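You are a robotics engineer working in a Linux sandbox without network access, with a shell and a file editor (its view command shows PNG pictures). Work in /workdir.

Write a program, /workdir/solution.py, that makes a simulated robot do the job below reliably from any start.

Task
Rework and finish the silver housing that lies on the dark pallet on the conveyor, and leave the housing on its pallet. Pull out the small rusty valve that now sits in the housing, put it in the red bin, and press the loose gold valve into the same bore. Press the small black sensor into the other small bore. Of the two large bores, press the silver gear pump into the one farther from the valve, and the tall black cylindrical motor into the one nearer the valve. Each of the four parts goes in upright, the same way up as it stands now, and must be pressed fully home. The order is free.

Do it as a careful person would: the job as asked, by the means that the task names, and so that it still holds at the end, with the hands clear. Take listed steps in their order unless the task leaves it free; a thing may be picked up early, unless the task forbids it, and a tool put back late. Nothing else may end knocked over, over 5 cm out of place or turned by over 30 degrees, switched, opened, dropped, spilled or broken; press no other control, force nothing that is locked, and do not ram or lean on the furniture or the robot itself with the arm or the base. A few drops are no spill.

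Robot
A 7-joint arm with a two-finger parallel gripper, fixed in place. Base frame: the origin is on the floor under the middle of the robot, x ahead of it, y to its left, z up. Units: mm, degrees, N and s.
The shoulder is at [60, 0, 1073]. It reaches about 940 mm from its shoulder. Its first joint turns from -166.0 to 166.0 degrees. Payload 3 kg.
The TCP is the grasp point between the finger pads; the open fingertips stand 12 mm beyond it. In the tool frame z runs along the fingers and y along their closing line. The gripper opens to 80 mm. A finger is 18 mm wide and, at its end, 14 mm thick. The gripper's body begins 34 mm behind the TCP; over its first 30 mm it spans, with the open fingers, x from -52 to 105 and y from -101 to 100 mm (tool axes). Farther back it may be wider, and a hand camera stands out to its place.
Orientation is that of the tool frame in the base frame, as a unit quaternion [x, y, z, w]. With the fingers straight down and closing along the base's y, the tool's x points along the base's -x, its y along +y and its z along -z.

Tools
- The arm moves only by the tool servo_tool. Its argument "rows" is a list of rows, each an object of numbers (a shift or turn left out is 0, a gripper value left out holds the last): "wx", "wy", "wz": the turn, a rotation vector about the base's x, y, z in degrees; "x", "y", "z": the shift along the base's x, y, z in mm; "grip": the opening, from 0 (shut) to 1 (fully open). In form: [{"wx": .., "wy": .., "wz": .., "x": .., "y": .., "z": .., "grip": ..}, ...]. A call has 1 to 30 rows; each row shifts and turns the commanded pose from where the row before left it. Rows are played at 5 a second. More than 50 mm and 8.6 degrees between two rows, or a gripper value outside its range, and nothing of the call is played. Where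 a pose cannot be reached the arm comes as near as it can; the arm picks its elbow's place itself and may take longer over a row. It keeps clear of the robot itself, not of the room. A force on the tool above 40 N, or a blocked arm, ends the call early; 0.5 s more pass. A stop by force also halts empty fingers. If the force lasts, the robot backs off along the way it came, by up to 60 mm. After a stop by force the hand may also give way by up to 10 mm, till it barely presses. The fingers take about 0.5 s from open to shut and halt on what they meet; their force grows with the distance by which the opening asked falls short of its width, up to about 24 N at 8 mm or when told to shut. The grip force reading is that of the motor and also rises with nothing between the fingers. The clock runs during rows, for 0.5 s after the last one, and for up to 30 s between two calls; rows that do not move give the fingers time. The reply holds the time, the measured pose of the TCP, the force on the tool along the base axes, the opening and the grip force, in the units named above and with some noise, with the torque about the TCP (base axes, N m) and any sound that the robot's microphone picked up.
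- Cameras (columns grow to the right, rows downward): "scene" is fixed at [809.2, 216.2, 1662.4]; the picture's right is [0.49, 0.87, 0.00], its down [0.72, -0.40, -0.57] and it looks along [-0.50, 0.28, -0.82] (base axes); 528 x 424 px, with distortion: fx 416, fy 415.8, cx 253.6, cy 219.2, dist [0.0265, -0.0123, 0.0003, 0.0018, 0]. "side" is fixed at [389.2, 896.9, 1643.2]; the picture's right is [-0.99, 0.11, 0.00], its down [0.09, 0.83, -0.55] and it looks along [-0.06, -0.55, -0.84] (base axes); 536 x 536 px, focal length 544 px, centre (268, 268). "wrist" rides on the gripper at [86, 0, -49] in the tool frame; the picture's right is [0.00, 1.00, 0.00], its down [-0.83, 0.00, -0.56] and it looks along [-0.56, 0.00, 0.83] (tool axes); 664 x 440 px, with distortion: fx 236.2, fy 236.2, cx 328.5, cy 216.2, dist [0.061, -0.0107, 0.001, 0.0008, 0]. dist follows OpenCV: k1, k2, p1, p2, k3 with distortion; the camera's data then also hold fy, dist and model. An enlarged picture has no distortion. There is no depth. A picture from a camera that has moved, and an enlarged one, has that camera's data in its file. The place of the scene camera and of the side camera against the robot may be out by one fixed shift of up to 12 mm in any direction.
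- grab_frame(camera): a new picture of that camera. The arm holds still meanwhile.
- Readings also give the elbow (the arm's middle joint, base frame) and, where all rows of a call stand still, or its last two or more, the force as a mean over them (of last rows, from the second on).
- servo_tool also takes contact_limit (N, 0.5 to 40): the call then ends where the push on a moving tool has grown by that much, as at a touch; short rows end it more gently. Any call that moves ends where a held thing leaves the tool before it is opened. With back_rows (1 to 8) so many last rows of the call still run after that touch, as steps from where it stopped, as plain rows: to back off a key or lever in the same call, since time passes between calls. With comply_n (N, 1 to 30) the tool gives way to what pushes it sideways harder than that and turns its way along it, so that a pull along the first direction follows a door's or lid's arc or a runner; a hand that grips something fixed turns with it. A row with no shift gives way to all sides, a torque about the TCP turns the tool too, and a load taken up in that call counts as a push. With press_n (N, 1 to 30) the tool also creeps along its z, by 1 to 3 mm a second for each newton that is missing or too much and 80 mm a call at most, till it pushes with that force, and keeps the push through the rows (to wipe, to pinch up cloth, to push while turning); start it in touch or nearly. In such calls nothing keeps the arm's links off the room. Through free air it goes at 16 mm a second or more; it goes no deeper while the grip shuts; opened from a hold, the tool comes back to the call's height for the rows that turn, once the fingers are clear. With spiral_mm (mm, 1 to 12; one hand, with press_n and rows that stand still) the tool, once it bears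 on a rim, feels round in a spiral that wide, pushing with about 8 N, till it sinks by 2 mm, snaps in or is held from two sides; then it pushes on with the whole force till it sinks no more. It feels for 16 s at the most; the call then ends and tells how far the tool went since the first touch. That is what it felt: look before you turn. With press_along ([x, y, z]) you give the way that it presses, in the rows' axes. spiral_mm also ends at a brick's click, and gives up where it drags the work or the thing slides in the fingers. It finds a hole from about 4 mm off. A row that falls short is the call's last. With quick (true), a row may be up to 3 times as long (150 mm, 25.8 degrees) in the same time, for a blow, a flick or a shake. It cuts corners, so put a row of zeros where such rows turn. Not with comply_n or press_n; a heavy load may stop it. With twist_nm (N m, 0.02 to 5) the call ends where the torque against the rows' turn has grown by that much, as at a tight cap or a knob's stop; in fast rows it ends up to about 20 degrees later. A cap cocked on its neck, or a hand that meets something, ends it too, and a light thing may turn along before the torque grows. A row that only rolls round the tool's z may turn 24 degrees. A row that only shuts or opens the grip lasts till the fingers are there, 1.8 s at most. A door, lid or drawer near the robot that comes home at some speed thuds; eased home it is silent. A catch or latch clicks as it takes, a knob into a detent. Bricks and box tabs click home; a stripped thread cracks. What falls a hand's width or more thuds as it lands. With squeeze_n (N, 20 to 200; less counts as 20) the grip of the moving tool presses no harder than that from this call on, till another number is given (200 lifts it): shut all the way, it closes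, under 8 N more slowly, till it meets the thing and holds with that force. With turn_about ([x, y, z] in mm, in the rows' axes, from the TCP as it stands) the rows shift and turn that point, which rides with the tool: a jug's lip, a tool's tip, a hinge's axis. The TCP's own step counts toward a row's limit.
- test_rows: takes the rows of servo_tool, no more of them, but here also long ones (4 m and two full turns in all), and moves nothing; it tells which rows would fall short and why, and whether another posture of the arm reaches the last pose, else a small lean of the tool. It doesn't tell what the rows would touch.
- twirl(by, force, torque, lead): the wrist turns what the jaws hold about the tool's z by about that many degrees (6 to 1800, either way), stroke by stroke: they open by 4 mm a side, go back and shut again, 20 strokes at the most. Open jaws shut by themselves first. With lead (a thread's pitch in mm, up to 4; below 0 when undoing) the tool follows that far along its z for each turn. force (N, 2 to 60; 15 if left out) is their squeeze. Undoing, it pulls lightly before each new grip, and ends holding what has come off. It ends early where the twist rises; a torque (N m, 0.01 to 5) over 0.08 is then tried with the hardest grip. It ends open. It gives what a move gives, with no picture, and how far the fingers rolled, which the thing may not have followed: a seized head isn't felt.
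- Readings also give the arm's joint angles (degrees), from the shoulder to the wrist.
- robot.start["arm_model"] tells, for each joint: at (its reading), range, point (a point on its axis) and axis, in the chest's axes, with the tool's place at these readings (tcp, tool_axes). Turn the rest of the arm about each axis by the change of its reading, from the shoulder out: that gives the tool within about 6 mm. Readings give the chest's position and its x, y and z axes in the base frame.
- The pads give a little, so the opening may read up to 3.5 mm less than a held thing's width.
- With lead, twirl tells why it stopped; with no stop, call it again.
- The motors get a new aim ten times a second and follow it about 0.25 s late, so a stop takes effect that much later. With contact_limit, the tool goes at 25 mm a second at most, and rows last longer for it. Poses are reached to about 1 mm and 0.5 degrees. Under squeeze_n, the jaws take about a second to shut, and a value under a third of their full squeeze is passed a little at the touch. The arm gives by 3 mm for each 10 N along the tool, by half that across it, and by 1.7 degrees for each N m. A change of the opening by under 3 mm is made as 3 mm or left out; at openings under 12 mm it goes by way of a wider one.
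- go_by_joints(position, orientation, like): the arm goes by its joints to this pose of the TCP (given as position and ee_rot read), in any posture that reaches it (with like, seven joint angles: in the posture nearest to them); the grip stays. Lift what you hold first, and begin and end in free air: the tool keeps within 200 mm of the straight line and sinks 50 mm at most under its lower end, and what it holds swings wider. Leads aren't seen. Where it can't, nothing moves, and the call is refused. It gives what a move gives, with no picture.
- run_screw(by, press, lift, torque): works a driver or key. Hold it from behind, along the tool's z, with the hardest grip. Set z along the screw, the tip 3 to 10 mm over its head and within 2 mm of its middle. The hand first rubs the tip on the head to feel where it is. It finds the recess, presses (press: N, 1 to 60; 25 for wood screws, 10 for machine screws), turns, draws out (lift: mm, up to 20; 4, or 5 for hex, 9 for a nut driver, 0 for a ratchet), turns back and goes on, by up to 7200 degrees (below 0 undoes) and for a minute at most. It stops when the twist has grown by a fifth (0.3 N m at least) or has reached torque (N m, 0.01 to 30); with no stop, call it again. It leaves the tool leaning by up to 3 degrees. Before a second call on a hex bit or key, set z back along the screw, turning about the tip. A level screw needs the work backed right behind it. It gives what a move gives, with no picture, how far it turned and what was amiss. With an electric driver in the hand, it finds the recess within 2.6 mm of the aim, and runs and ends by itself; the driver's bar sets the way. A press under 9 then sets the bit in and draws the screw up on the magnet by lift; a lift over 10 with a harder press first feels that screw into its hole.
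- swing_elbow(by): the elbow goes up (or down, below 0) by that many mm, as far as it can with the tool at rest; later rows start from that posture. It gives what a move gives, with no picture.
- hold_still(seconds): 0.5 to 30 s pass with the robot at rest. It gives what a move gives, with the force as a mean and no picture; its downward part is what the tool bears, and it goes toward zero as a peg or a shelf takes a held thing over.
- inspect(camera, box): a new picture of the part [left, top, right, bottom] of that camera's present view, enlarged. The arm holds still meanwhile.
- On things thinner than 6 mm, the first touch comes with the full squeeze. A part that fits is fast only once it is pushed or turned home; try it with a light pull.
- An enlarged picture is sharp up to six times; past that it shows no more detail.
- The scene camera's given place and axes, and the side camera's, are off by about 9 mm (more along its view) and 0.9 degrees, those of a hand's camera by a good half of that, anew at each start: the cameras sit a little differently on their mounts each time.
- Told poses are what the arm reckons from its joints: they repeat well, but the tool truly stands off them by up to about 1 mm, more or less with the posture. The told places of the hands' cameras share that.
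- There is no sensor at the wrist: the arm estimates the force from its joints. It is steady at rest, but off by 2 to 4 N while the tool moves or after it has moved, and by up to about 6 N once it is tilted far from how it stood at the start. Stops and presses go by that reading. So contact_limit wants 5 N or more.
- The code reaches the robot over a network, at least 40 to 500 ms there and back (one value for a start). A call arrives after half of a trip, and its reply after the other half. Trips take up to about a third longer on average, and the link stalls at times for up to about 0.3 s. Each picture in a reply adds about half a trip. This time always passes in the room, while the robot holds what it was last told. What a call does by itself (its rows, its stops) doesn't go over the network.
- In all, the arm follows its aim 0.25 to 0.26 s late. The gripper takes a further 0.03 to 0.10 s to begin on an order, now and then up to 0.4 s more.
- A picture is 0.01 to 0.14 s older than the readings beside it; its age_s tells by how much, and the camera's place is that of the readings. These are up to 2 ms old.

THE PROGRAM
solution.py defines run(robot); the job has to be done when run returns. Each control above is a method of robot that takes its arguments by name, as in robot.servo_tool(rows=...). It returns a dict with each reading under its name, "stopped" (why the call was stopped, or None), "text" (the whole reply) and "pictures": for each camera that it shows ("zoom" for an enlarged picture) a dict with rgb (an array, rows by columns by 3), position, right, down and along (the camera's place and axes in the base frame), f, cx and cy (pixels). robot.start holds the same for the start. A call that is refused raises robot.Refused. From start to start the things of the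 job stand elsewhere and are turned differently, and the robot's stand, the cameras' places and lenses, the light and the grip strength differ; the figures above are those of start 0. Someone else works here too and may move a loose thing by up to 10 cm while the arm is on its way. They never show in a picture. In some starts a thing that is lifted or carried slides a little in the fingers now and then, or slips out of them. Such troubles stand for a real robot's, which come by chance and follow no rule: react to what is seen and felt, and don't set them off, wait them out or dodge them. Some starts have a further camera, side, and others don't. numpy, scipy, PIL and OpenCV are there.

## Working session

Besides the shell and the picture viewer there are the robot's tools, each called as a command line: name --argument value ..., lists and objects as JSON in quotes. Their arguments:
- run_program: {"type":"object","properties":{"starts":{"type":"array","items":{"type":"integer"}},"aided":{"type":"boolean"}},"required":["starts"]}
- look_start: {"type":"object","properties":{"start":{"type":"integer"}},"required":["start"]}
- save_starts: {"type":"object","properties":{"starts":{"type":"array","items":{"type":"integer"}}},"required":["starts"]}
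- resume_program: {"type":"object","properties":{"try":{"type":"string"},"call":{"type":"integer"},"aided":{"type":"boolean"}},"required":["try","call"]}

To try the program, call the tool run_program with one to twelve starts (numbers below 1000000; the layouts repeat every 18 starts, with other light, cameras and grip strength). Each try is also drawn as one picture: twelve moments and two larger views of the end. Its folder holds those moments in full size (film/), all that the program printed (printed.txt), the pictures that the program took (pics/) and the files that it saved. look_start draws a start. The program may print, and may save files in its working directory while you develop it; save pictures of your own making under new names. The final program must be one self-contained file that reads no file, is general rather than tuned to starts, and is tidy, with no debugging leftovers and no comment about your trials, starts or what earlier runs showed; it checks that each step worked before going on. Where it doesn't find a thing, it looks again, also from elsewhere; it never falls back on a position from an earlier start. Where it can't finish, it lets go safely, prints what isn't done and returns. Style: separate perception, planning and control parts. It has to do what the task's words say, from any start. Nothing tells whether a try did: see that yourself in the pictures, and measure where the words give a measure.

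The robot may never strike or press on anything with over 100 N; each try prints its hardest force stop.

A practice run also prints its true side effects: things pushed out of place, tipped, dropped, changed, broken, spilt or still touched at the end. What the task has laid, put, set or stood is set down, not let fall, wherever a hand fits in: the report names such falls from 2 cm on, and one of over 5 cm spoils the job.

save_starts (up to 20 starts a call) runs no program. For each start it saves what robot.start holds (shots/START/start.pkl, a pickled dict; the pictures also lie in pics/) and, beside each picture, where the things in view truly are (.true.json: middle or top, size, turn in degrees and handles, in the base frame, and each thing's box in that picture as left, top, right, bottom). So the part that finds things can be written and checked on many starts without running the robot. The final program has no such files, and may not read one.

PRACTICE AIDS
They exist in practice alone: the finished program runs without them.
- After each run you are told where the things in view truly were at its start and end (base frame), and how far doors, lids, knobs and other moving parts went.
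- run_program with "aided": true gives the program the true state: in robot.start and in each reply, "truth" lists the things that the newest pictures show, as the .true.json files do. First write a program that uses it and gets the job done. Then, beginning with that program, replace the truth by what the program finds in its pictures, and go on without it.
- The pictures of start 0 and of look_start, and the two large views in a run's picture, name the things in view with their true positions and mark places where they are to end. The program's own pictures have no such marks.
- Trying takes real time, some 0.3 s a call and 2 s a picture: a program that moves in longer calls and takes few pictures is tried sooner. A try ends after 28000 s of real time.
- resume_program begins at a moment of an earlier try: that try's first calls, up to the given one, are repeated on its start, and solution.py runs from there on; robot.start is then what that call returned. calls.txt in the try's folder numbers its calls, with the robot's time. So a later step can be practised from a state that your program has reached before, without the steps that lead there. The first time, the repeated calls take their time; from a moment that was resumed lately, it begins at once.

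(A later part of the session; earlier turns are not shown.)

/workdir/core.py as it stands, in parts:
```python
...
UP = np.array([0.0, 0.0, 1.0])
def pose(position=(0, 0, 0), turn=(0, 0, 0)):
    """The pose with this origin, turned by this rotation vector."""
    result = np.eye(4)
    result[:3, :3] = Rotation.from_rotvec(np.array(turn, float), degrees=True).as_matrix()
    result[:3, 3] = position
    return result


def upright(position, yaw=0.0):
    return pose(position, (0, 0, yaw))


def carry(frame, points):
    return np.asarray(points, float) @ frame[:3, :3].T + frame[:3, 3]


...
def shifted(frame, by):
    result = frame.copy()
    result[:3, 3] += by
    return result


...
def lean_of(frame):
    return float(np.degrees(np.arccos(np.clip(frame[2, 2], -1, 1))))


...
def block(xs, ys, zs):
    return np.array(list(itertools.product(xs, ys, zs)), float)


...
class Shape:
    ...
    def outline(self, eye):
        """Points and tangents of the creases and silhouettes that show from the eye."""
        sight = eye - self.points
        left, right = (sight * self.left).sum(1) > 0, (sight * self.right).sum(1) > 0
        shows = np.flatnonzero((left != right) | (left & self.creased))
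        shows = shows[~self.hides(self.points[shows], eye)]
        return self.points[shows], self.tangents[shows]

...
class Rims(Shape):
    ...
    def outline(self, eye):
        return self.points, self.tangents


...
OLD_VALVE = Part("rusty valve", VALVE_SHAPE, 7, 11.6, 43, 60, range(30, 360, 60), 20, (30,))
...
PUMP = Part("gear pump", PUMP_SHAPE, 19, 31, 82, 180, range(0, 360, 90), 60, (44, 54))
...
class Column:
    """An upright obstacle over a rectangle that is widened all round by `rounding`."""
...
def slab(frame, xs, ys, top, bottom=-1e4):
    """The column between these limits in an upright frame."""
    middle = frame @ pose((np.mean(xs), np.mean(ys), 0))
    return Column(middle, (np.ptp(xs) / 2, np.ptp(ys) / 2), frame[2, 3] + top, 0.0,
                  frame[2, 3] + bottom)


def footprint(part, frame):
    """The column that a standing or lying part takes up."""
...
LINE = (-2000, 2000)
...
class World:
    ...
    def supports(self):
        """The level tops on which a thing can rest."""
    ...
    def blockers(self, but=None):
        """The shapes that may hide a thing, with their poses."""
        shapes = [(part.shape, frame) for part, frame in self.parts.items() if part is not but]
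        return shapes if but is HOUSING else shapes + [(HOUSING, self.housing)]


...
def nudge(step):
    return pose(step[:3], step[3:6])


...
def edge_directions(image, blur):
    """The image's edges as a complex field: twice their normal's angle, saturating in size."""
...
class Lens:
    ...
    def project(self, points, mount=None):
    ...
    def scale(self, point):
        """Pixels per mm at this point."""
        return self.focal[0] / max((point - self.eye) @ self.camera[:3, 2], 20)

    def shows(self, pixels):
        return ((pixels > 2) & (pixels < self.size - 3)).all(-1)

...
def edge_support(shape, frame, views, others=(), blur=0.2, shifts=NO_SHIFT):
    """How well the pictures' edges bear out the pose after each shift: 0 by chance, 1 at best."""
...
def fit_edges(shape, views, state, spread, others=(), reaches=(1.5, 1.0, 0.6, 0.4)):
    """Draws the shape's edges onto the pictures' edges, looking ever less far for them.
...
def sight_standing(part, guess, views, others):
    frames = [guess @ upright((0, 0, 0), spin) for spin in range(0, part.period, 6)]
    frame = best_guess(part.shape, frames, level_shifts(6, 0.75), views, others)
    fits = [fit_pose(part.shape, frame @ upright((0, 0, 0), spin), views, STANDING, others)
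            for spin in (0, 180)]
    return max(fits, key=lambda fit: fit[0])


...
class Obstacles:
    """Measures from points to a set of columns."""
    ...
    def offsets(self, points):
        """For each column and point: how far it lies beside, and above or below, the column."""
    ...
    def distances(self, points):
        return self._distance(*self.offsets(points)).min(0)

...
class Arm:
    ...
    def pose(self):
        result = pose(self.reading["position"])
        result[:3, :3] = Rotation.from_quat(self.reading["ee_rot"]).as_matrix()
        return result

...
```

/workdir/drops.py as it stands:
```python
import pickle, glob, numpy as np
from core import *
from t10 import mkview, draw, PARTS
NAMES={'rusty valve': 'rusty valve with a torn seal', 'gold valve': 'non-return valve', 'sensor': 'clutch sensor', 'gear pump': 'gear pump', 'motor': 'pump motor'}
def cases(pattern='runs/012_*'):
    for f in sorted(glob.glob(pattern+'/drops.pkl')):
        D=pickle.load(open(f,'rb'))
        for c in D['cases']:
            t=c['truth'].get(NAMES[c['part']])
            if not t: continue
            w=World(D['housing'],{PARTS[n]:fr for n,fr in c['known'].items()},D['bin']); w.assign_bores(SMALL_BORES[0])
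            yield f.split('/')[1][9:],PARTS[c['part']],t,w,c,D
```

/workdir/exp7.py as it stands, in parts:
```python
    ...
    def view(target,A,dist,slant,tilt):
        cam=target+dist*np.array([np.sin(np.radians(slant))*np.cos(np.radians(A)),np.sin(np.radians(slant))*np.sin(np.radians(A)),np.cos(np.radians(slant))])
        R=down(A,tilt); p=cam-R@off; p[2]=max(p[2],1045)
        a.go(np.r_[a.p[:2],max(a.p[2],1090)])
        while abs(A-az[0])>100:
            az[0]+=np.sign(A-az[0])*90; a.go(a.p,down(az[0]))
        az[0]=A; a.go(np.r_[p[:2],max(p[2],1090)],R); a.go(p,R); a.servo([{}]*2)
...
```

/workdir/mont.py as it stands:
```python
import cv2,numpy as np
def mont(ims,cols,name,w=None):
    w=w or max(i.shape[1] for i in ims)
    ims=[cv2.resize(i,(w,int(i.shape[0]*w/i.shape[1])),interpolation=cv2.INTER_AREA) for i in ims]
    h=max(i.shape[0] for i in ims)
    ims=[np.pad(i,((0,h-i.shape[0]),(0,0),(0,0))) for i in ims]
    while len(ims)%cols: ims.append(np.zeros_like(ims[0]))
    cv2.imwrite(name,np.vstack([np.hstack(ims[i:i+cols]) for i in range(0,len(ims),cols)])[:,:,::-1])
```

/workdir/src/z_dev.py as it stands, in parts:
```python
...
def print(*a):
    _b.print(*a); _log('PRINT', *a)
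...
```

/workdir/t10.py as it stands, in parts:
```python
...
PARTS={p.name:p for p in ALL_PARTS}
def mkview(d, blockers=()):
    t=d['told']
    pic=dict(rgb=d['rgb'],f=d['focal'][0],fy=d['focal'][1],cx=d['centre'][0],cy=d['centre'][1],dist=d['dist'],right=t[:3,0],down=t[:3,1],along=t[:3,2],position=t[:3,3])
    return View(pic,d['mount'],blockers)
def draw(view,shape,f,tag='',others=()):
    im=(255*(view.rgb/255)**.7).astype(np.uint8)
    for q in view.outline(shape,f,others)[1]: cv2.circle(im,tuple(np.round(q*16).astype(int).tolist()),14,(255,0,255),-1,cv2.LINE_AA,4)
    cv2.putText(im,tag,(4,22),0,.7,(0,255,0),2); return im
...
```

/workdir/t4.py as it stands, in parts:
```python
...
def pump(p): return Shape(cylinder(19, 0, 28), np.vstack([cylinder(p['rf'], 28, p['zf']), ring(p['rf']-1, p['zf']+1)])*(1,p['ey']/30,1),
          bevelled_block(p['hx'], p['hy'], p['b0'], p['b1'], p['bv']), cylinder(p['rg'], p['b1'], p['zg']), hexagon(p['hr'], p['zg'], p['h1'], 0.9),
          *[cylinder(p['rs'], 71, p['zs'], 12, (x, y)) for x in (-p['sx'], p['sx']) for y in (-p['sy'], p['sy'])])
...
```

View /workdir/view/fall.png

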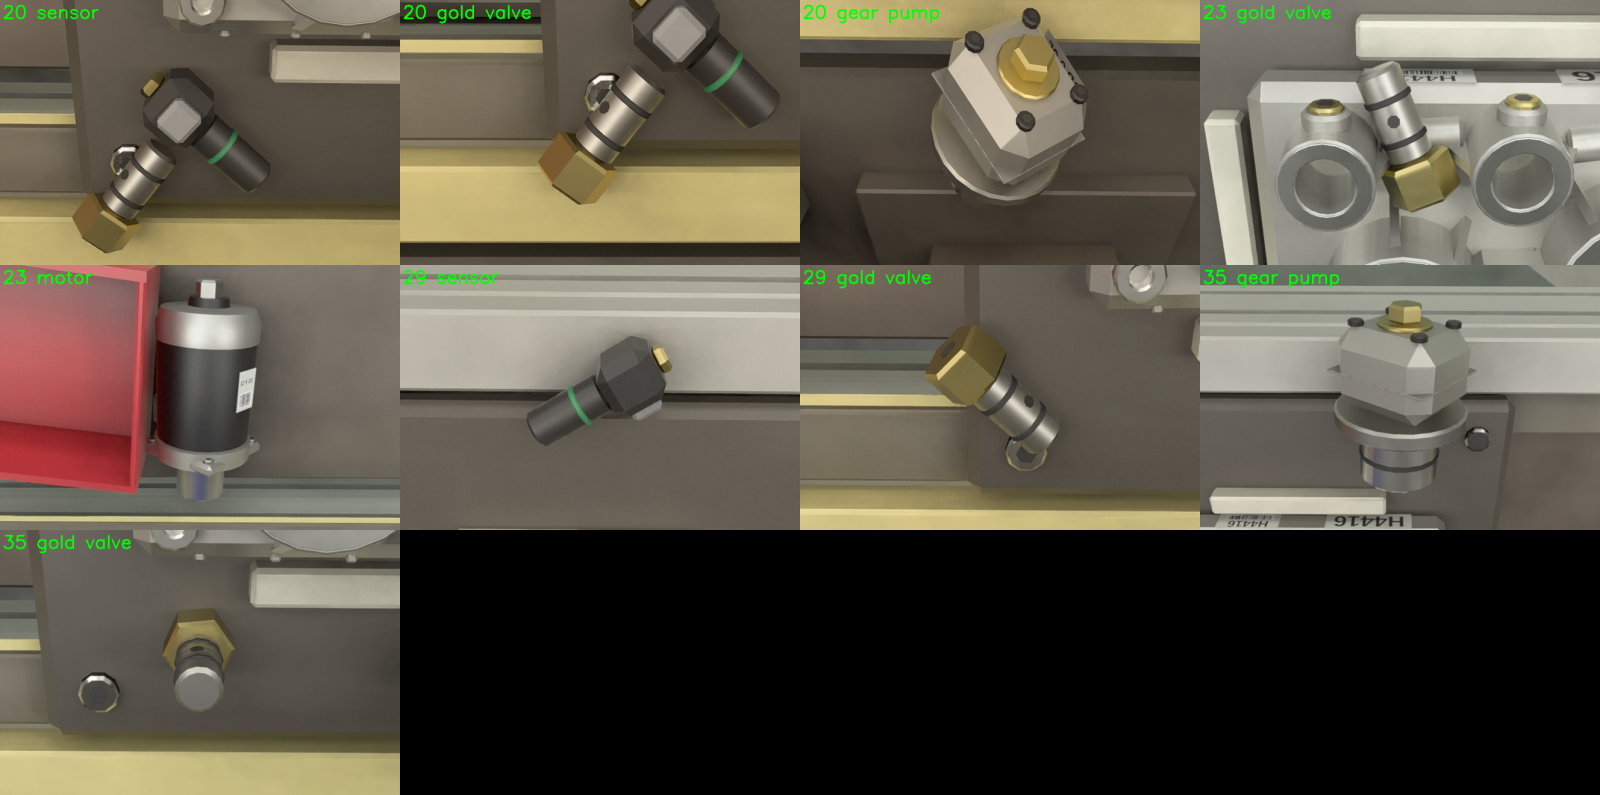

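View /workdir/view/fall2.png

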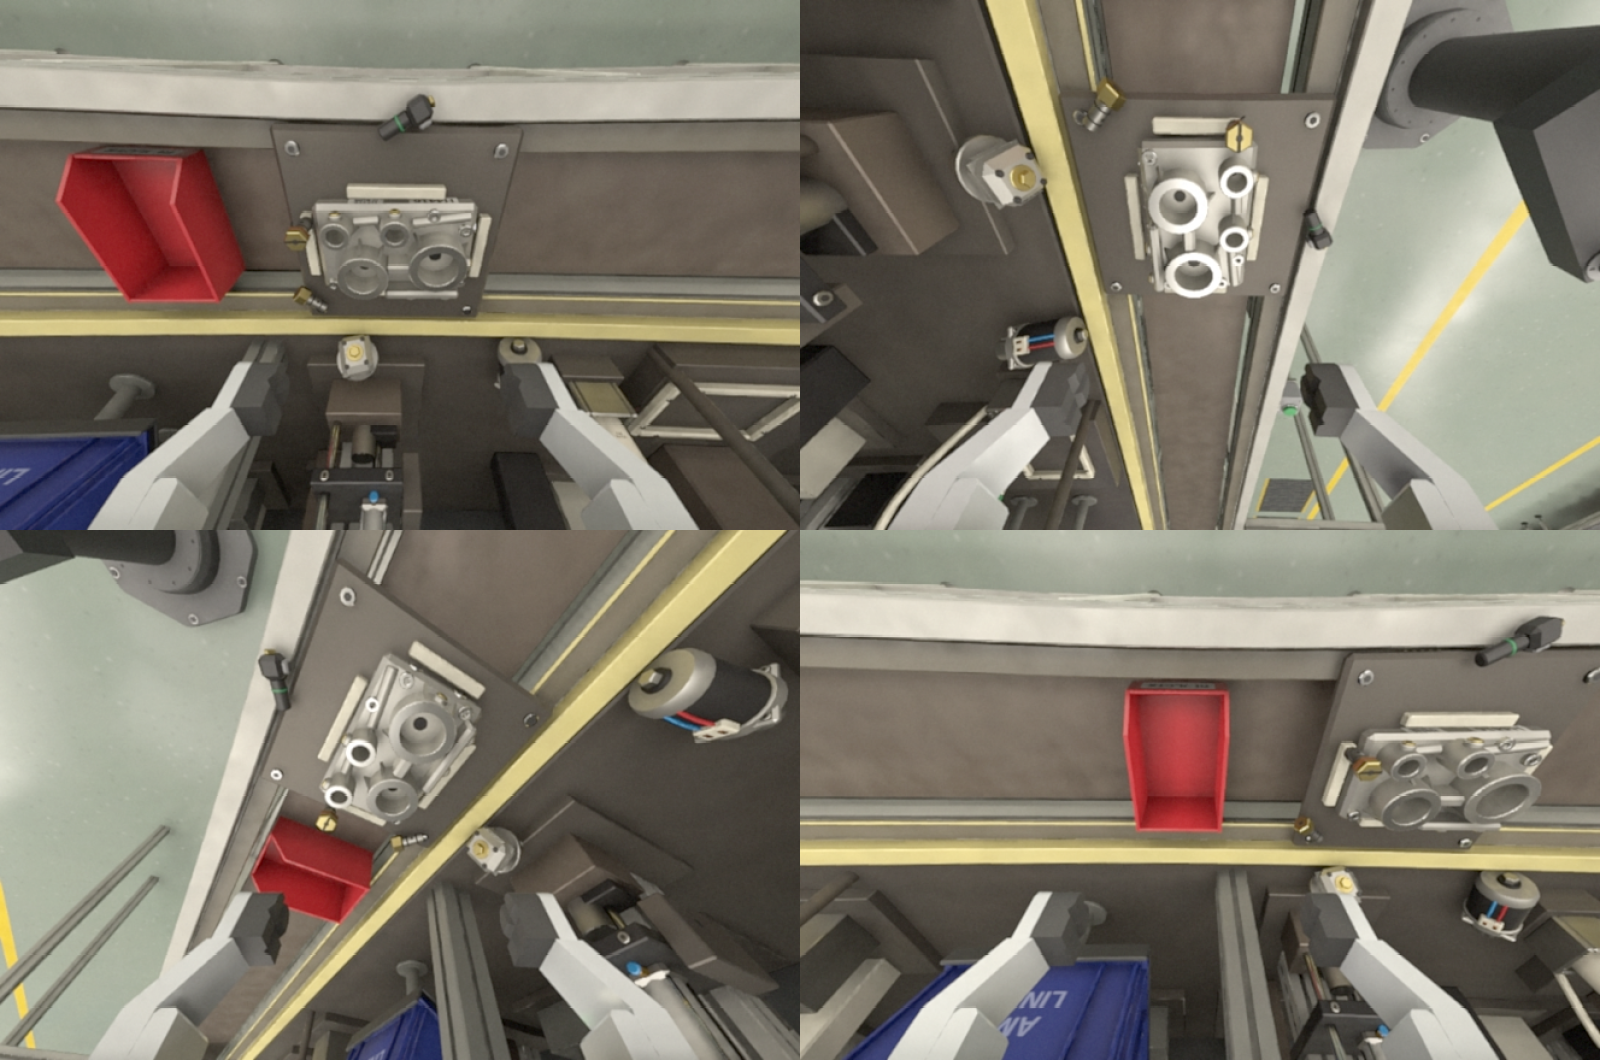

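```bash
cd /workdir && export OMP_NUM_THREADS=1 && cat > t11.py <<'EOF'
from drops import *
import time, sys
np.set_printoptions(suppress=True, precision=1)
def novelty(before, after, size):
    """For each pixel, the share of its surroundings, so many pixels across, that has changed."""
    near = np.ones((3, 3))
    now = after.smooth - np.median(after.smooth - before.smooth, axis=(0, 1))
    excess = np.maximum(now - cv2.dilate(before.smooth, near), cv2.erode(before.smooth, near) - now)
    return cv2.GaussianBlur((excess.max(2) > TH).astype(np.float32), (0, 0), size / 4)
TH=0.1
def spot_changes(part, pairs, points, weights):
    votes = []
    for before, after in pairs:
        pixels = after.project(points)
        column, row = np.clip(pixels.round(), 0, after.size - 1).astype(int).T
        size = (part.radius + part.height / 2) * after.scale(points.mean(0)) 
        votes.append(novelty(before, after, size)[row, column] * after.shows(pixels))
    scores = np.sort(votes, axis=0)[-3:].prod(0)**(1/3) * weights
    while scores.max() > 0.05:
        best = scores.argmax()
        yield scores[best], points[best]
        scores[np.linalg.norm(points - points[best], axis=1) < part.height/2+15] = 0
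def resting_points(w, part):
    line=w.conveyor
    pts=carry(line, block(range(-450, 600, 5), range(-170, 280, 5), range(-60,95,5)))
    return pts
if __name__=='__main__':
  for s,p,t,w,c,D in cases():
    t0=time.time()
    pairs=[(mkview(a),mkview(b)) for a,b in zip(D['refs'],c['views'])]
    pts=resting_points(w,p)
    cols=[footprint(PARTS[n],f) for n,f in D['first'].items()]+[footprint(q,f) for q,f in w.parts.items()]
    # earlier dropped parts count as known
    for c2 in D['cases']:
        if c2 is c: break
        t2=c['truth'].get(NAMES[c2['part']])
        if t2: cols.append(Column(upright(t2['centre']),(0,0),t2['centre'][2]+70,PARTS[c2['part']].height/2))
    wt=np.where(Obstacles(cols).distances(pts)<10,0.3,1)
    out=list(itertools.islice(spot_changes(p,pairs,pts,wt),8))
    d=[np.linalg.norm(q-t['centre']) for _,q in out]
    k=int(np.argmin(d)) if d else -1
    print(s,p.name,t['tilt'],'n',len(out),'rank',k,(out[k][1]-t['centre']) if d else '',np.round([x for x,_ in out[:4]],2).tolist(),'%.1fs'%(time.time()-t0))
EOF
python t11.py
```

```text
20 rusty valve 84 n 8 rank 0 [-7.8 12.3 -3.3] [0.83, 0.6, 0.59, 0.59] 1.0s
20 sensor 90 n 8 rank 2 [ 13.1  24.4 -30.3] [0.68, 0.66, 0.64, 0.63] 0.7s
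20 gold valve 84 n 8 rank 0 [ 14.1   9.9 -14.3] [0.8, 0.78, 0.71, 0.68] 0.7s
20 motor 0 n 8 rank 5 [ 76.  -28.7 -58.3] [0.38, 0.35, 0.31, 0.29] 0.8s
20 gear pump 62 n 8 rank 0 [  6.3  11.3 -20.3] [0.86, 0.82, 0.8, 0.79] 0.7s
23 rusty valve 84 n 8 rank 0 [-11.6   3.5  -2.7] [0.9, 0.62, 0.5, 0.5] 0.7s
23 gold valve 82 n 8 rank 0 [6.  5.6 9.3] [0.79, 0.72, 0.66, 0.63] 0.8s
23 gear pump 0 n 8 rank 0 [-1.1 -5.1 17.3] [0.82, 0.82, 0.8, 0.76] 0.8s
23 sensor 0 n 8 rank 2 [-9.3  5.  17.3] [0.96, 0.91, 0.84, 0.82] 0.7s
23 motor 90 n 8 rank 0 [ 27.   -7.7 -21.7] [0.85, 0.79, 0.75, 0.73] 0.9s
24 rusty valve 84 n 8 rank 0 [-2.3 -5.7  3.4] [0.88, 0.56, 0.53, 0.48] 0.7s
24 gold valve 0 n 8 rank 0 [-9.8  0.6 14.4] [0.69, 0.58, 0.53, 0.53] 0.7s
24 gear pump 0 n 8 rank 3 [ 32.  -21.4   9.4] [0.43, 0.42, 0.39, 0.37] 0.8s
24 motor 0 n 8 rank 4 [11.9 42.2 12.4] [0.4, 0.34, 0.34, 0.32] 0.7s
24 sensor 0 n 8 rank 6 [ 23.6 -26.4 -50.6] [0.53, 0.52, 0.51, 0.51] 0.7s
27 rusty valve 0 n 8 rank 1 [3.2 1.2 0.3] [0.72, 0.71, 0.53, 0.47] 0.8s
27 gold valve 0 n 8 rank 0 [0.9 3.7 4.3] [0.83, 0.69, 0.64, 0.58] 0.7s
27 sensor 0 n 8 rank 7 [51.1 46.2 -0.7] [0.61, 0.56, 0.51, 0.47] 0.7s
27 motor 90 n 8 rank 0 [ 20.4  16.9 -16.7] [0.72, 0.69, 0.68, 0.68] 0.8s
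27 gear pump 0 n 8 rank 5 [151.6  96.4  49.3] [0.78, 0.77, 0.76, 0.76] 0.7s
29 rusty valve 0 n 8 rank 0 [-0.5 -1.4 11.6] [0.91, 0.78, 0.75, 0.64] 0.7s
29 gear pump 64 n 8 rank 0 [ 2.   1.9 -9.4] [0.83, 0.8, 0.79, 0.77] 0.8s
29 sensor 90 n 8 rank 0 [-12.1   2.6  -6.4] [0.95, 0.94, 0.93, 0.9] 0.7s
29 motor 91 n 8 rank 0 [ -6.5   5.3 -15.4] [0.82, 0.75, 0.75, 0.74] 0.8s
29 gold valve 84 n 8 rank 2 [-12.4  93.3  40.6] [0.98, 0.97, 0.96, 0.95] 0.8s
30 rusty valve 84 n 8 rank 3 [-173.8  205.1   58.3] [0.6, 0.54, 0.51, 0.5] 0.7s
30 gear pump 0 n 8 rank 6 [-33.2  15.2  49.3] [0.32, 0.31, 0.26, 0.24] 0.7s
30 gold valve 0 n 8 rank 0 [-1.9 -1.3  9.3] [0.81, 0.62, 0.6, 0.58] 0.8s
30 motor 90 n 8 rank 0 [-13.1   7.9 -12.7] [0.79, 0.75, 0.74, 0.67] 0.7s
30 sensor 0 n 8 rank 6 [-25.8  81.1 -15.7] [0.94, 0.93, 0.92, 0.9] 0.7s
34 rusty valve 84 n 8 rank 0 [-5.4 -6.3  3.5] [0.69, 0.61, 0.6, 0.51] 0.8s
34 gear pump 0 n 8 rank 4 [123.7 -25.1 -35.5] [0.3, 0.29, 0.29, 0.24] 0.7s
34 gold valve 0 n 8 rank 4 [26.7 -3.2 -5.5] [0.57, 0.54, 0.5, 0.47] 0.7s
34 sensor 0 n 8 rank 4 [-13.7 -59.6  44.5] [0.53, 0.52, 0.51, 0.48] 0.7s
34 motor 0 n 8 rank 2 [-18.4 -37.9  17.5] [0.24, 0.2, 0.19, 0.19] 0.7s
35 rusty valve 84 n 8 rank 5 [13.3  6.1 12.2] [0.67, 0.64, 0.6, 0.52] 0.7s
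35 sensor 0 n 8 rank 6 [-16.2  -7.6  29.2] [0.68, 0.64, 0.62, 0.55] 0.7s
35 gear pump 90 n 8 rank 2 [20.   1.4 11.2] [0.89, 0.86, 0.82, 0.74] 0.7s
35 motor 0 n 8 rank 2 [-114.2 -101.3  -87.8] [0.69, 0.67, 0.57, 0.54] 0.8s
35 gold valve 180 n 8 rank 7 [ -5.1   2.4 -20.8] [0.88, 0.88, 0.83, 0.81] 0.8s
```

```bash
cd /workdir && export OMP_NUM_THREADS=1 && cat > t11.py <<'EOF'
from drops import *
import time, sys
np.set_printoptions(suppress=True, precision=0)
def novelty(before, after, size):
    near = np.ones((3, 3))
    now = after.smooth - np.median(after.smooth - before.smooth, axis=(0, 1))
    excess = np.maximum(now - cv2.dilate(before.smooth, near), cv2.erode(before.smooth, near) - now)
    return cv2.GaussianBlur((excess.max(2) > TH).astype(np.float32), (0, 0), size)
TH=0.1
def spot_changes(part, pairs, points):
    votes = []
    for before, after in pairs:
        pixels = after.project(points)
        column, row = np.clip(pixels.round(), 0, after.size - 1).astype(int).T
        votes.append(novelty(before, after, part.height/5)[row, column] * after.shows(pixels))
    votes=np.sort(votes, axis=0)
    scores = np.sqrt(votes[-1]*votes[-2])+ (votes[:-2].sum(0))/2
    while scores.max() > 0.1:
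        best = scores.argmax()
        yield scores[best], points[best]
        scores[np.linalg.norm(points - points[best], axis=1) < part.height/2+15] = 0
def resting_points(w, part):
    line=w.conveyor
    pts=carry(line, block(range(-450, 600, 4), range(-170, 280, 4), (0,)))
    aside,above=Obstacles(w.supports()[:5]+[slab(line,LINE,(135,400),-17)]).offsets(pts)
    ground=pts[:,2]-np.where(aside<=0,above,100).min(0)
    pts[:,2]=ground
    return np.vstack([pts+UP*h for h in np.arange(part.radius-4, part.height/2+50,4)])
def fresh(D,c):
    k=[i for i,x in enumerate(D['cases']) if x is c][0]
    return D['cases'][k-1]['views'] if k else D['refs']
if __name__=='__main__':
  for s,p,t,w,c,D in cases():
    if t['tilt']<5 and p is not OLD_VALVE: continue
    pairs=[(mkview(a),mkview(b)) for a,b in zip(fresh(D,c),c['views'])]
    pts=resting_points(w,p); line=f"{s} {p.name:12s} {t['tilt']:3d}"
    for sub in ((0,1,2,3),(0,1,3),(1,2,3)):
        out=list(itertools.islice(spot_changes(p,[pairs[i] for i in sub if i<len(pairs)],pts),6))
        d=[np.linalg.norm(q-t['centre']) for _,q in out]
        k=int(np.argmin(d)) if d else -1
        line+=f" | n{len(out)} r{k} {(out[k][1]-t['centre']) if d else ''}"
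    print(line)
EOF
python t11.py
```

```text
20 rusty valve   84 | n6 r1 [-6.  7. -2.] | n6 r1 [-6.  7. -2.] | n6 r1 [-3. 10. -2.]
20 sensor        90 | n6 r0 [ 5. -2. -0.] | n6 r0 [ 5. -2. -0.] | n6 r0 [ 8.  0. -0.]
20 gold valve    84 | n6 r5 [-288.  -52.    6.] | n3 r2 [-287.  -57.   10.] | n6 r2 [-296.  -49.  -50.]
20 gear pump     62 | n6 r0 [ -1.   6. -10.] | n6 r2 [ -1.  -0. -10.] | n6 r0 [ -4.   3. -10.]
23 rusty valve   84 | n6 r1 [-10.   1.  -1.] | n6 r1 [-10.   1.  -1.] | n6 r1 [-10.   1.  -1.]
23 gold valve    82 | n6 r0 [6. 7. 5.] | n6 r0 [ 6. 13.  1.] | n6 r1 [ 3. 10.  5.]
23 motor         90 | n6 r1 [  2. -12.   0.] | n6 r0 [-24. -15.  24.] | n6 r4 [10. -9.  0.]
24 rusty valve   84 | n6 r1 [-1. -4. -1.] | n6 r1 [-1. -4. -5.] | n6 r1 [-1. -4.  3.]
27 rusty valve    0 | n6 r1 [ 3. -0. -1.] | n6 r1 [ 3. -0. -1.] | n6 r1 [ 3. -0. -1.]
27 motor         90 | n6 r2 [ 1. 12. -1.] | n6 r3 [13.  1. -1.] | n6 r2 [ 7.  6. -1.]
29 rusty valve    0 | n6 r0 [-1.  0.  2.] | n6 r0 [-1.  0.  2.] | n6 r0 [-1.  6. -2.]
29 gear pump     64 | n6 r1 [ 1.  3. -9.] | n6 r2 [ 1.  3. -9.] | n6 r0 [-2. -0. -9.]
29 sensor        90 | n6 r0 [-6. -0. -1.] | n6 r0 [-9. -3. -1.] | n6 r0 [-6. -0. -1.]
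29 motor         91 | n6 r1 [ -9. -23.  -4.] | n6 r3 [-7. 19. -4.] | n6 r0 [ -9. -17.  -4.]
29 gold valve    84 | n6 r0 [-2. -3. -2.] | n6 r0 [-2. -3. -2.] | n6 r0 [-2. -3. -2.]
30 rusty valve   84 | n6 r1 [-11.  -8.  19.] | n6 r2 [  9. -16.  -5.] | n6 r1 [-189.  211.   61.]
30 motor         90 | n6 r1 [-11. -13.  -2.] | n6 r3 [-11. -36.  -2.] | n6 r1 [-11.  -8.  -2.]
34 rusty valve   84 | n6 r1 [-4. -6.  3.] | n6 r2 [10. -9. -5.] | n6 r1 [-4. -1. -5.]
35 rusty valve   84 | n6 r2 [ 1. -7. 15.] | n6 r2 [ -2. -10.   7.] | n6 r1 [ 1. -7. 15.]
35 gear pump     90 | n6 r0 [  5.  16. -14.] | n6 r0 [10.  4. -2.] | n6 r0 [  2.  18. -14.]
35 gold valve   180 | n6 r0 [ 5. -1. -9.] | n6 r0 [ 5. -1. -9.] | n6 r0 [  5.  -1. -13.]
```

```bash
cd /workdir && export OMP_NUM_THREADS=1 && cat > t12.py <<'EOF'
from drops import *
from mont import mont
import time, sys
np.set_printoptions(suppress=True, precision=1)
def middle(part, frame): return carry(frame, part.height/2*UP)
def about(part, frame, step):
    centre = middle(part, frame)
    return shifted(nudge(step) @ shifted(frame, -centre), centre)
def fit_part(part, guess, views, spread, others, blur):
    frame, _ = fit_edges(part.shape, views, lambda step: (about(part, guess, step), None), spread, others, np.array([7,5,3,2])*blur)
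    return edge_support(part.shape, frame, views, others, blur)[0], frame
def attitudes(part):
    for lean in range(0, 181, 15):
        for heading in np.linspace(0, 360, int(23*np.sin(np.radians(lean)))+1, endpoint=False):
            for roll in range(0, part.period, 30):
                yield upright((0,0,0), heading) @ pose(turn=(0, lean, 0)) @ upright(-part.height/2*UP, roll)
class Matcher:
    def __init__(self, view, centre, cell, shifts):
        self.view, self.shrink = view, 1/(cell*view.scale(centre))
        small = cv2.resize(view.tones, None, fx=self.shrink, fy=self.shrink, interpolation=cv2.INTER_AREA)
        self.size = np.array(small.shape[:2])+24
        self.spectrum = fft2(edge_directions(small, BL), self.size)
        moved = (view.project(centre+shifts)-view.project(centre))*self.shrink
        self.cells = tuple((moved.round().astype(int)[:, ::-1] % self.size).T)
    def scores(self, shape, frame):
        _, pixels, normals = self.view.outline(shape, frame)
        kernel = np.zeros(self.size, np.complex64)
        np.add.at(kernel, tuple((pixels*self.shrink).astype(int)[:, ::-1].T), (normals[:,0]+1j*normals[:,1])**2)
        return ifft2(self.spectrum*fft2(kernel).conj()).real[self.cells]/max(len(pixels),60)
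BL=0.8
TUMBLED=np.array([4,4,4,10,10,10])
def sight_fallen(part, centre, views, others):
    cell = part.height/32
    axis = np.arange(-20-part.height/6, 20+part.height/6, cell)
    shifts = block(axis, axis, axis[np.abs(axis)<22])
    ms=[Matcher(v, centre, cell, shifts) for v in views]
    found=[]
    for att in attitudes(part):
        frame=shifted(att, centre)
        s=sum(m.scores(part.shape, frame) for m in ms)/len(ms)
        found.append((s.max(), shifted(frame, shifts[s.argmax()])))
    found.sort(key=lambda f:-f[0]); fits=[]
    for s,frame in found[:12]:
        for blur in (cell/2, cell/4, 0.2):
            sup,frame=fit_part(part, frame, views, TUMBLED, others, blur)
        fits.append((sup,frame,s))
    k=int(np.argmax([f[0] for f in fits]))
    return (*fits[k],k)
if __name__=='__main__':
  rng=np.random.default_rng(0); ims=[]; nv=int(sys.argv[1]); BL=float(sys.argv[2])
  for s,p,t,w,c,D in cases():
    if (t['tilt']<5 and p is not OLD_VALVE) or not c['near']: continue
    V=[mkview(v) for v in c['near']][:nv]; t0=time.time(); o=w.blockers(but=p)
    sup,f,s0,k=sight_fallen(p,np.array(t['centre'])+rng.uniform(-8,8,3),V,o)
    print(s,p.name,len(V),'tilt',t['tilt'],'%.0f'%lean_of(f),'sup %.2f coarse %.2f k%d'%(sup,s0,k),middle(p,f)-t['centre'],'%.0fs'%(time.time()-t0),flush=True)
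    ims.append(draw(V[0],p.shape,f,f'{s} {p.name} {sup:.2f}',o))
  mont(ims,6,'view/fall.png',300)
EOF
python t12.py 3 0.8
```

```text
20 rusty valve 3 tilt 84 81 sup 0.50 coarse 0.40 k0 [-0.3  1.7 -1.3] 5s
20 sensor 3 tilt 90 1 sup 0.43 coarse 0.23 k6 [  0.8 -10.9 -12.8] 7s
20 gold valve 3 tilt 84 83 sup 0.59 coarse 0.27 k1 [-0.2  1.6 -1.1] 4s
20 gear pump 1 tilt 62 141 sup 0.42 coarse 0.44 k9 [-3.1  0.3  5.4] 4s
23 rusty valve 3 tilt 84 84 sup 0.54 coarse 0.37 k10 [ 0.7  0.  -0.9] 4s
23 gold valve 3 tilt 82 81 sup 0.64 coarse 0.23 k9 [ 0.4  0.2 -0.5] 4s
23 motor 3 tilt 90 90 sup 0.69 coarse 0.30 k1 [-0.6  0.8  1.1] 4s
24 rusty valve 3 tilt 84 87 sup 0.41 coarse 0.26 k0 [-0.5 -0.5 -0.2] 4s
27 rusty valve 3 tilt 0 1 sup 0.47 coarse 0.29 k3 [ 0.7 -0.1  0.7] 4s
29 rusty valve 3 tilt 0 0 sup 0.71 coarse 0.28 k0 [ 0.2 -0.8 -0.1] 4s
29 sensor 3 tilt 90 90 sup 0.60 coarse 0.34 k4 [-1.  -1.1 -0.4] 7s
29 gold valve 3 tilt 84 84 sup 0.61 coarse 0.30 k0 [-0.2 -0.4 -0.4] 3s
30 rusty valve 3 tilt 84 84 sup 0.53 coarse 0.31 k2 [-0.3 -1.5  0.4] 4s
34 rusty valve 3 tilt 84 84 sup 0.54 coarse 0.31 k1 [-0.6 -0.7  0.2] 5s
35 rusty valve 3 tilt 84 98 sup 0.18 coarse 0.25 k0 [  9.5 -30.  -13.7] 4s
35 gear pump 3 tilt 90 90 sup 0.54 coarse 0.21 k1 [-1.2 -1.1 -0.5] 13s
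35 gold valve 3 tilt 180 180 sup 0.75 coarse 0.32 k1 [-0.8 -1.3 -0.3] 3s
```

```bash
cd /workdir && export OMP_NUM_THREADS=1 && python - <<'EOF'
s=open('t12.py').read()
a=s.index("    found.sort("); b=s.index("if __name__")
s=s[:a]+'''    fits=[(s,f,i) for i,(s,f) in enumerate(sorted(found,key=lambda f:-f[0]))]
    for kept,blur in ((60,cell/2),(15,cell/4),(5,0.2)):
        fits=sorted(((*fit_part(part,f,views,TUMBLED,others,blur),i) for _,f,i in fits[:kept]),key=lambda f:-f[0])
    return fits[0][0],fits[0][1],fits[1][0],fits[0][2]
'''+s[b:]
s=s.replace("ims.append(draw(V[0],p.shape,f,f'{s} {p.name} {sup:.2f}',o))","ims+=[draw(v,p.shape,f,f'{s} {p.name} {sup:.2f}',o) for v in V] if np.linalg.norm(middle(p,f)-t['centre'])>3 or sup<.48 else []").replace("mont(ims,6,'view/fall.png',300)","mont(ims,4,'view/fall.png',400)")
open('t12.py','w').write(s)
EOF
python t12.py 3 0.8
```

```text
20 rusty valve 3 tilt 84 81 sup 0.51 coarse 0.51 k47 [-0.3  1.7 -1.4] 8s
20 sensor 3 tilt 90 90 sup 0.70 coarse 0.70 k59 [-0.   1.  -0.7] 10s
20 gold valve 3 tilt 84 83 sup 0.59 coarse 0.59 k29 [-0.2  1.6 -1.1] 7s
20 gear pump 1 tilt 62 141 sup 0.42 coarse 0.41 k9 [-3.1  0.3  5.4] 5s
23 rusty valve 3 tilt 84 84 sup 0.54 coarse 0.54 k10 [ 0.7  0.  -0.9] 8s
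23 gold valve 3 tilt 82 81 sup 0.64 coarse 0.64 k14 [ 0.4  0.2 -0.5] 7s
23 motor 3 tilt 90 90 sup 0.68 coarse 0.68 k48 [-0.6  0.8  1.1] 7s
24 rusty valve 3 tilt 84 84 sup 0.42 coarse 0.42 k27 [-0.3 -0.5 -0.5] 8s
27 rusty valve 3 tilt 0 1 sup 0.47 coarse 0.47 k3 [ 0.7 -0.1  0.7] 8s
29 rusty valve 3 tilt 0 0 sup 0.71 coarse 0.71 k41 [ 0.2 -0.8 -0.1] 8s
29 sensor 3 tilt 90 90 sup 0.69 coarse 0.69 k14 [-1.  -1.1 -0.4] 11s
29 gold valve 3 tilt 84 84 sup 0.61 coarse 0.61 k13 [-0.2 -0.4 -0.4] 6s
30 rusty valve 3 tilt 84 84 sup 0.53 coarse 0.53 k36 [-0.3 -1.5  0.4] 8s
34 rusty valve 3 tilt 84 84 sup 0.54 coarse 0.54 k16 [-0.6 -0.7  0.2] 8s
35 rusty valve 3 tilt 84 84 sup 0.25 coarse 0.18 k31 [-0.4 -1.1 -1.3] 8s
35 gear pump 3 tilt 90 90 sup 0.54 coarse 0.54 k36 [-1.2 -1.1 -0.5] 20s
35 gold valve 3 tilt 180 180 sup 0.75 coarse 0.75 k42 [-0.8 -1.3 -0.3] 6s
```

View /workdir/view/fall.png

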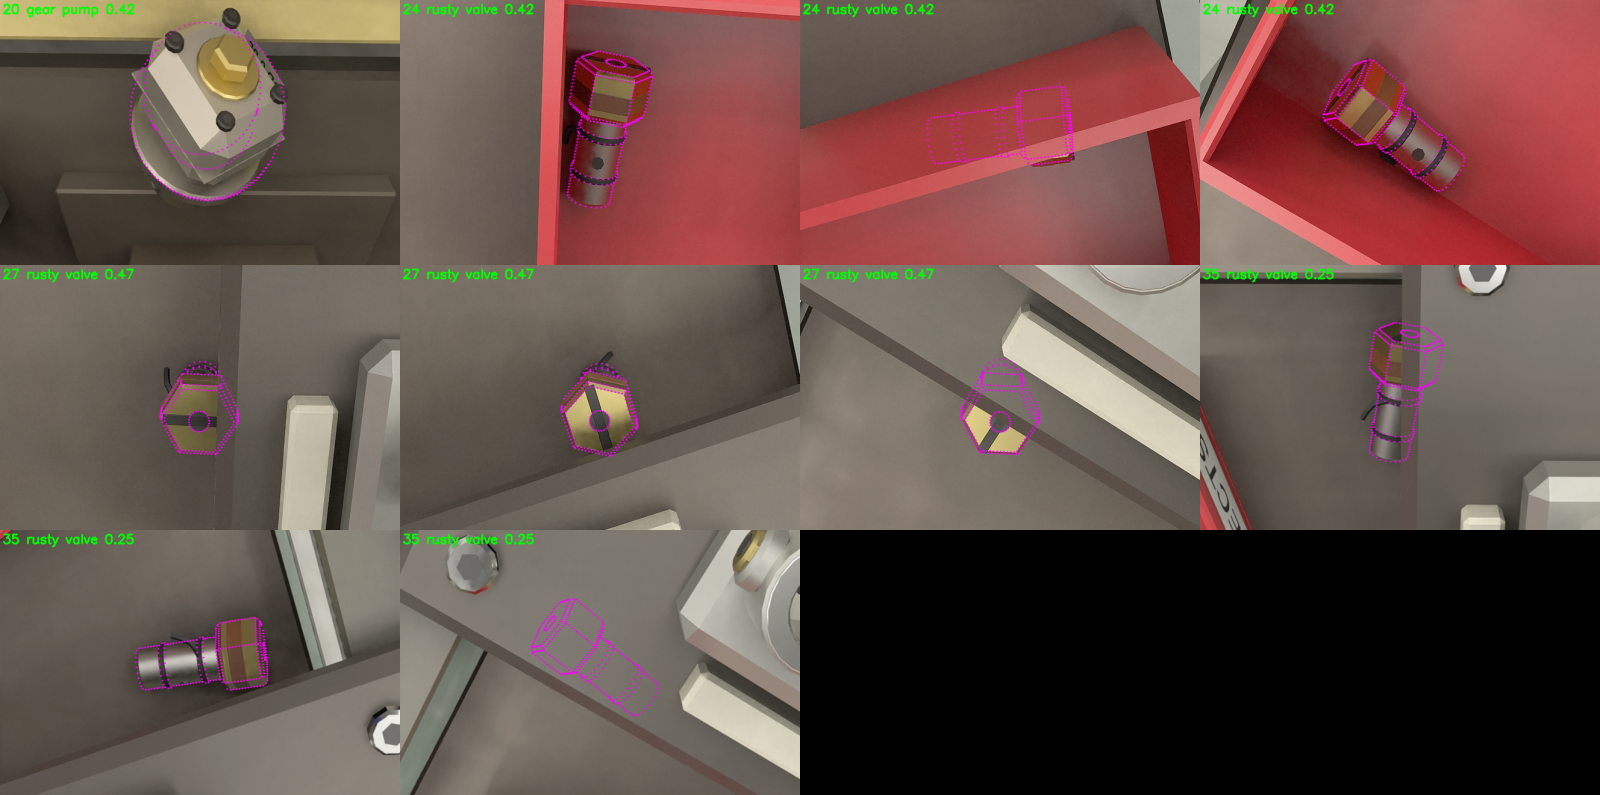

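```bash
cd /workdir && export OMP_NUM_THREADS=1 && cat > t13.py <<'EOF'
from t12 import *
import core
data=[]
for s,p,t,w,c,D in cases():
    if p is PUMP and c['near'] and s in('35','34','23','24'):
        V=[mkview(v) for v in c['near']]
        if t['tilt']>5: f=sight_fallen(p,np.array(t['centre']),V,[])[1]
        else: f=sight_standing(p,upright(np.array(t['centre'])-41*UP,-45),V,[])[1]
        data.append((V,f))
pickle.dump([([ (dict(rgb=v.rgb,focal=v.focal,centre=v.centre,dist=v.distortion,told=v.told,mount=v.mount)) for v in V],f) for V,f in data],open('view/pump.pkl','wb'))
ims=[]
for V,f in (data[2],data[3]):
    for v in V[:2]:
        im=draw(v,PUMP.shape,f); ims.append(im[:,110:-110])
mont(ims,2,'view/fall.png',750)
EOF
python t13.py
```

```text
(no output)
```

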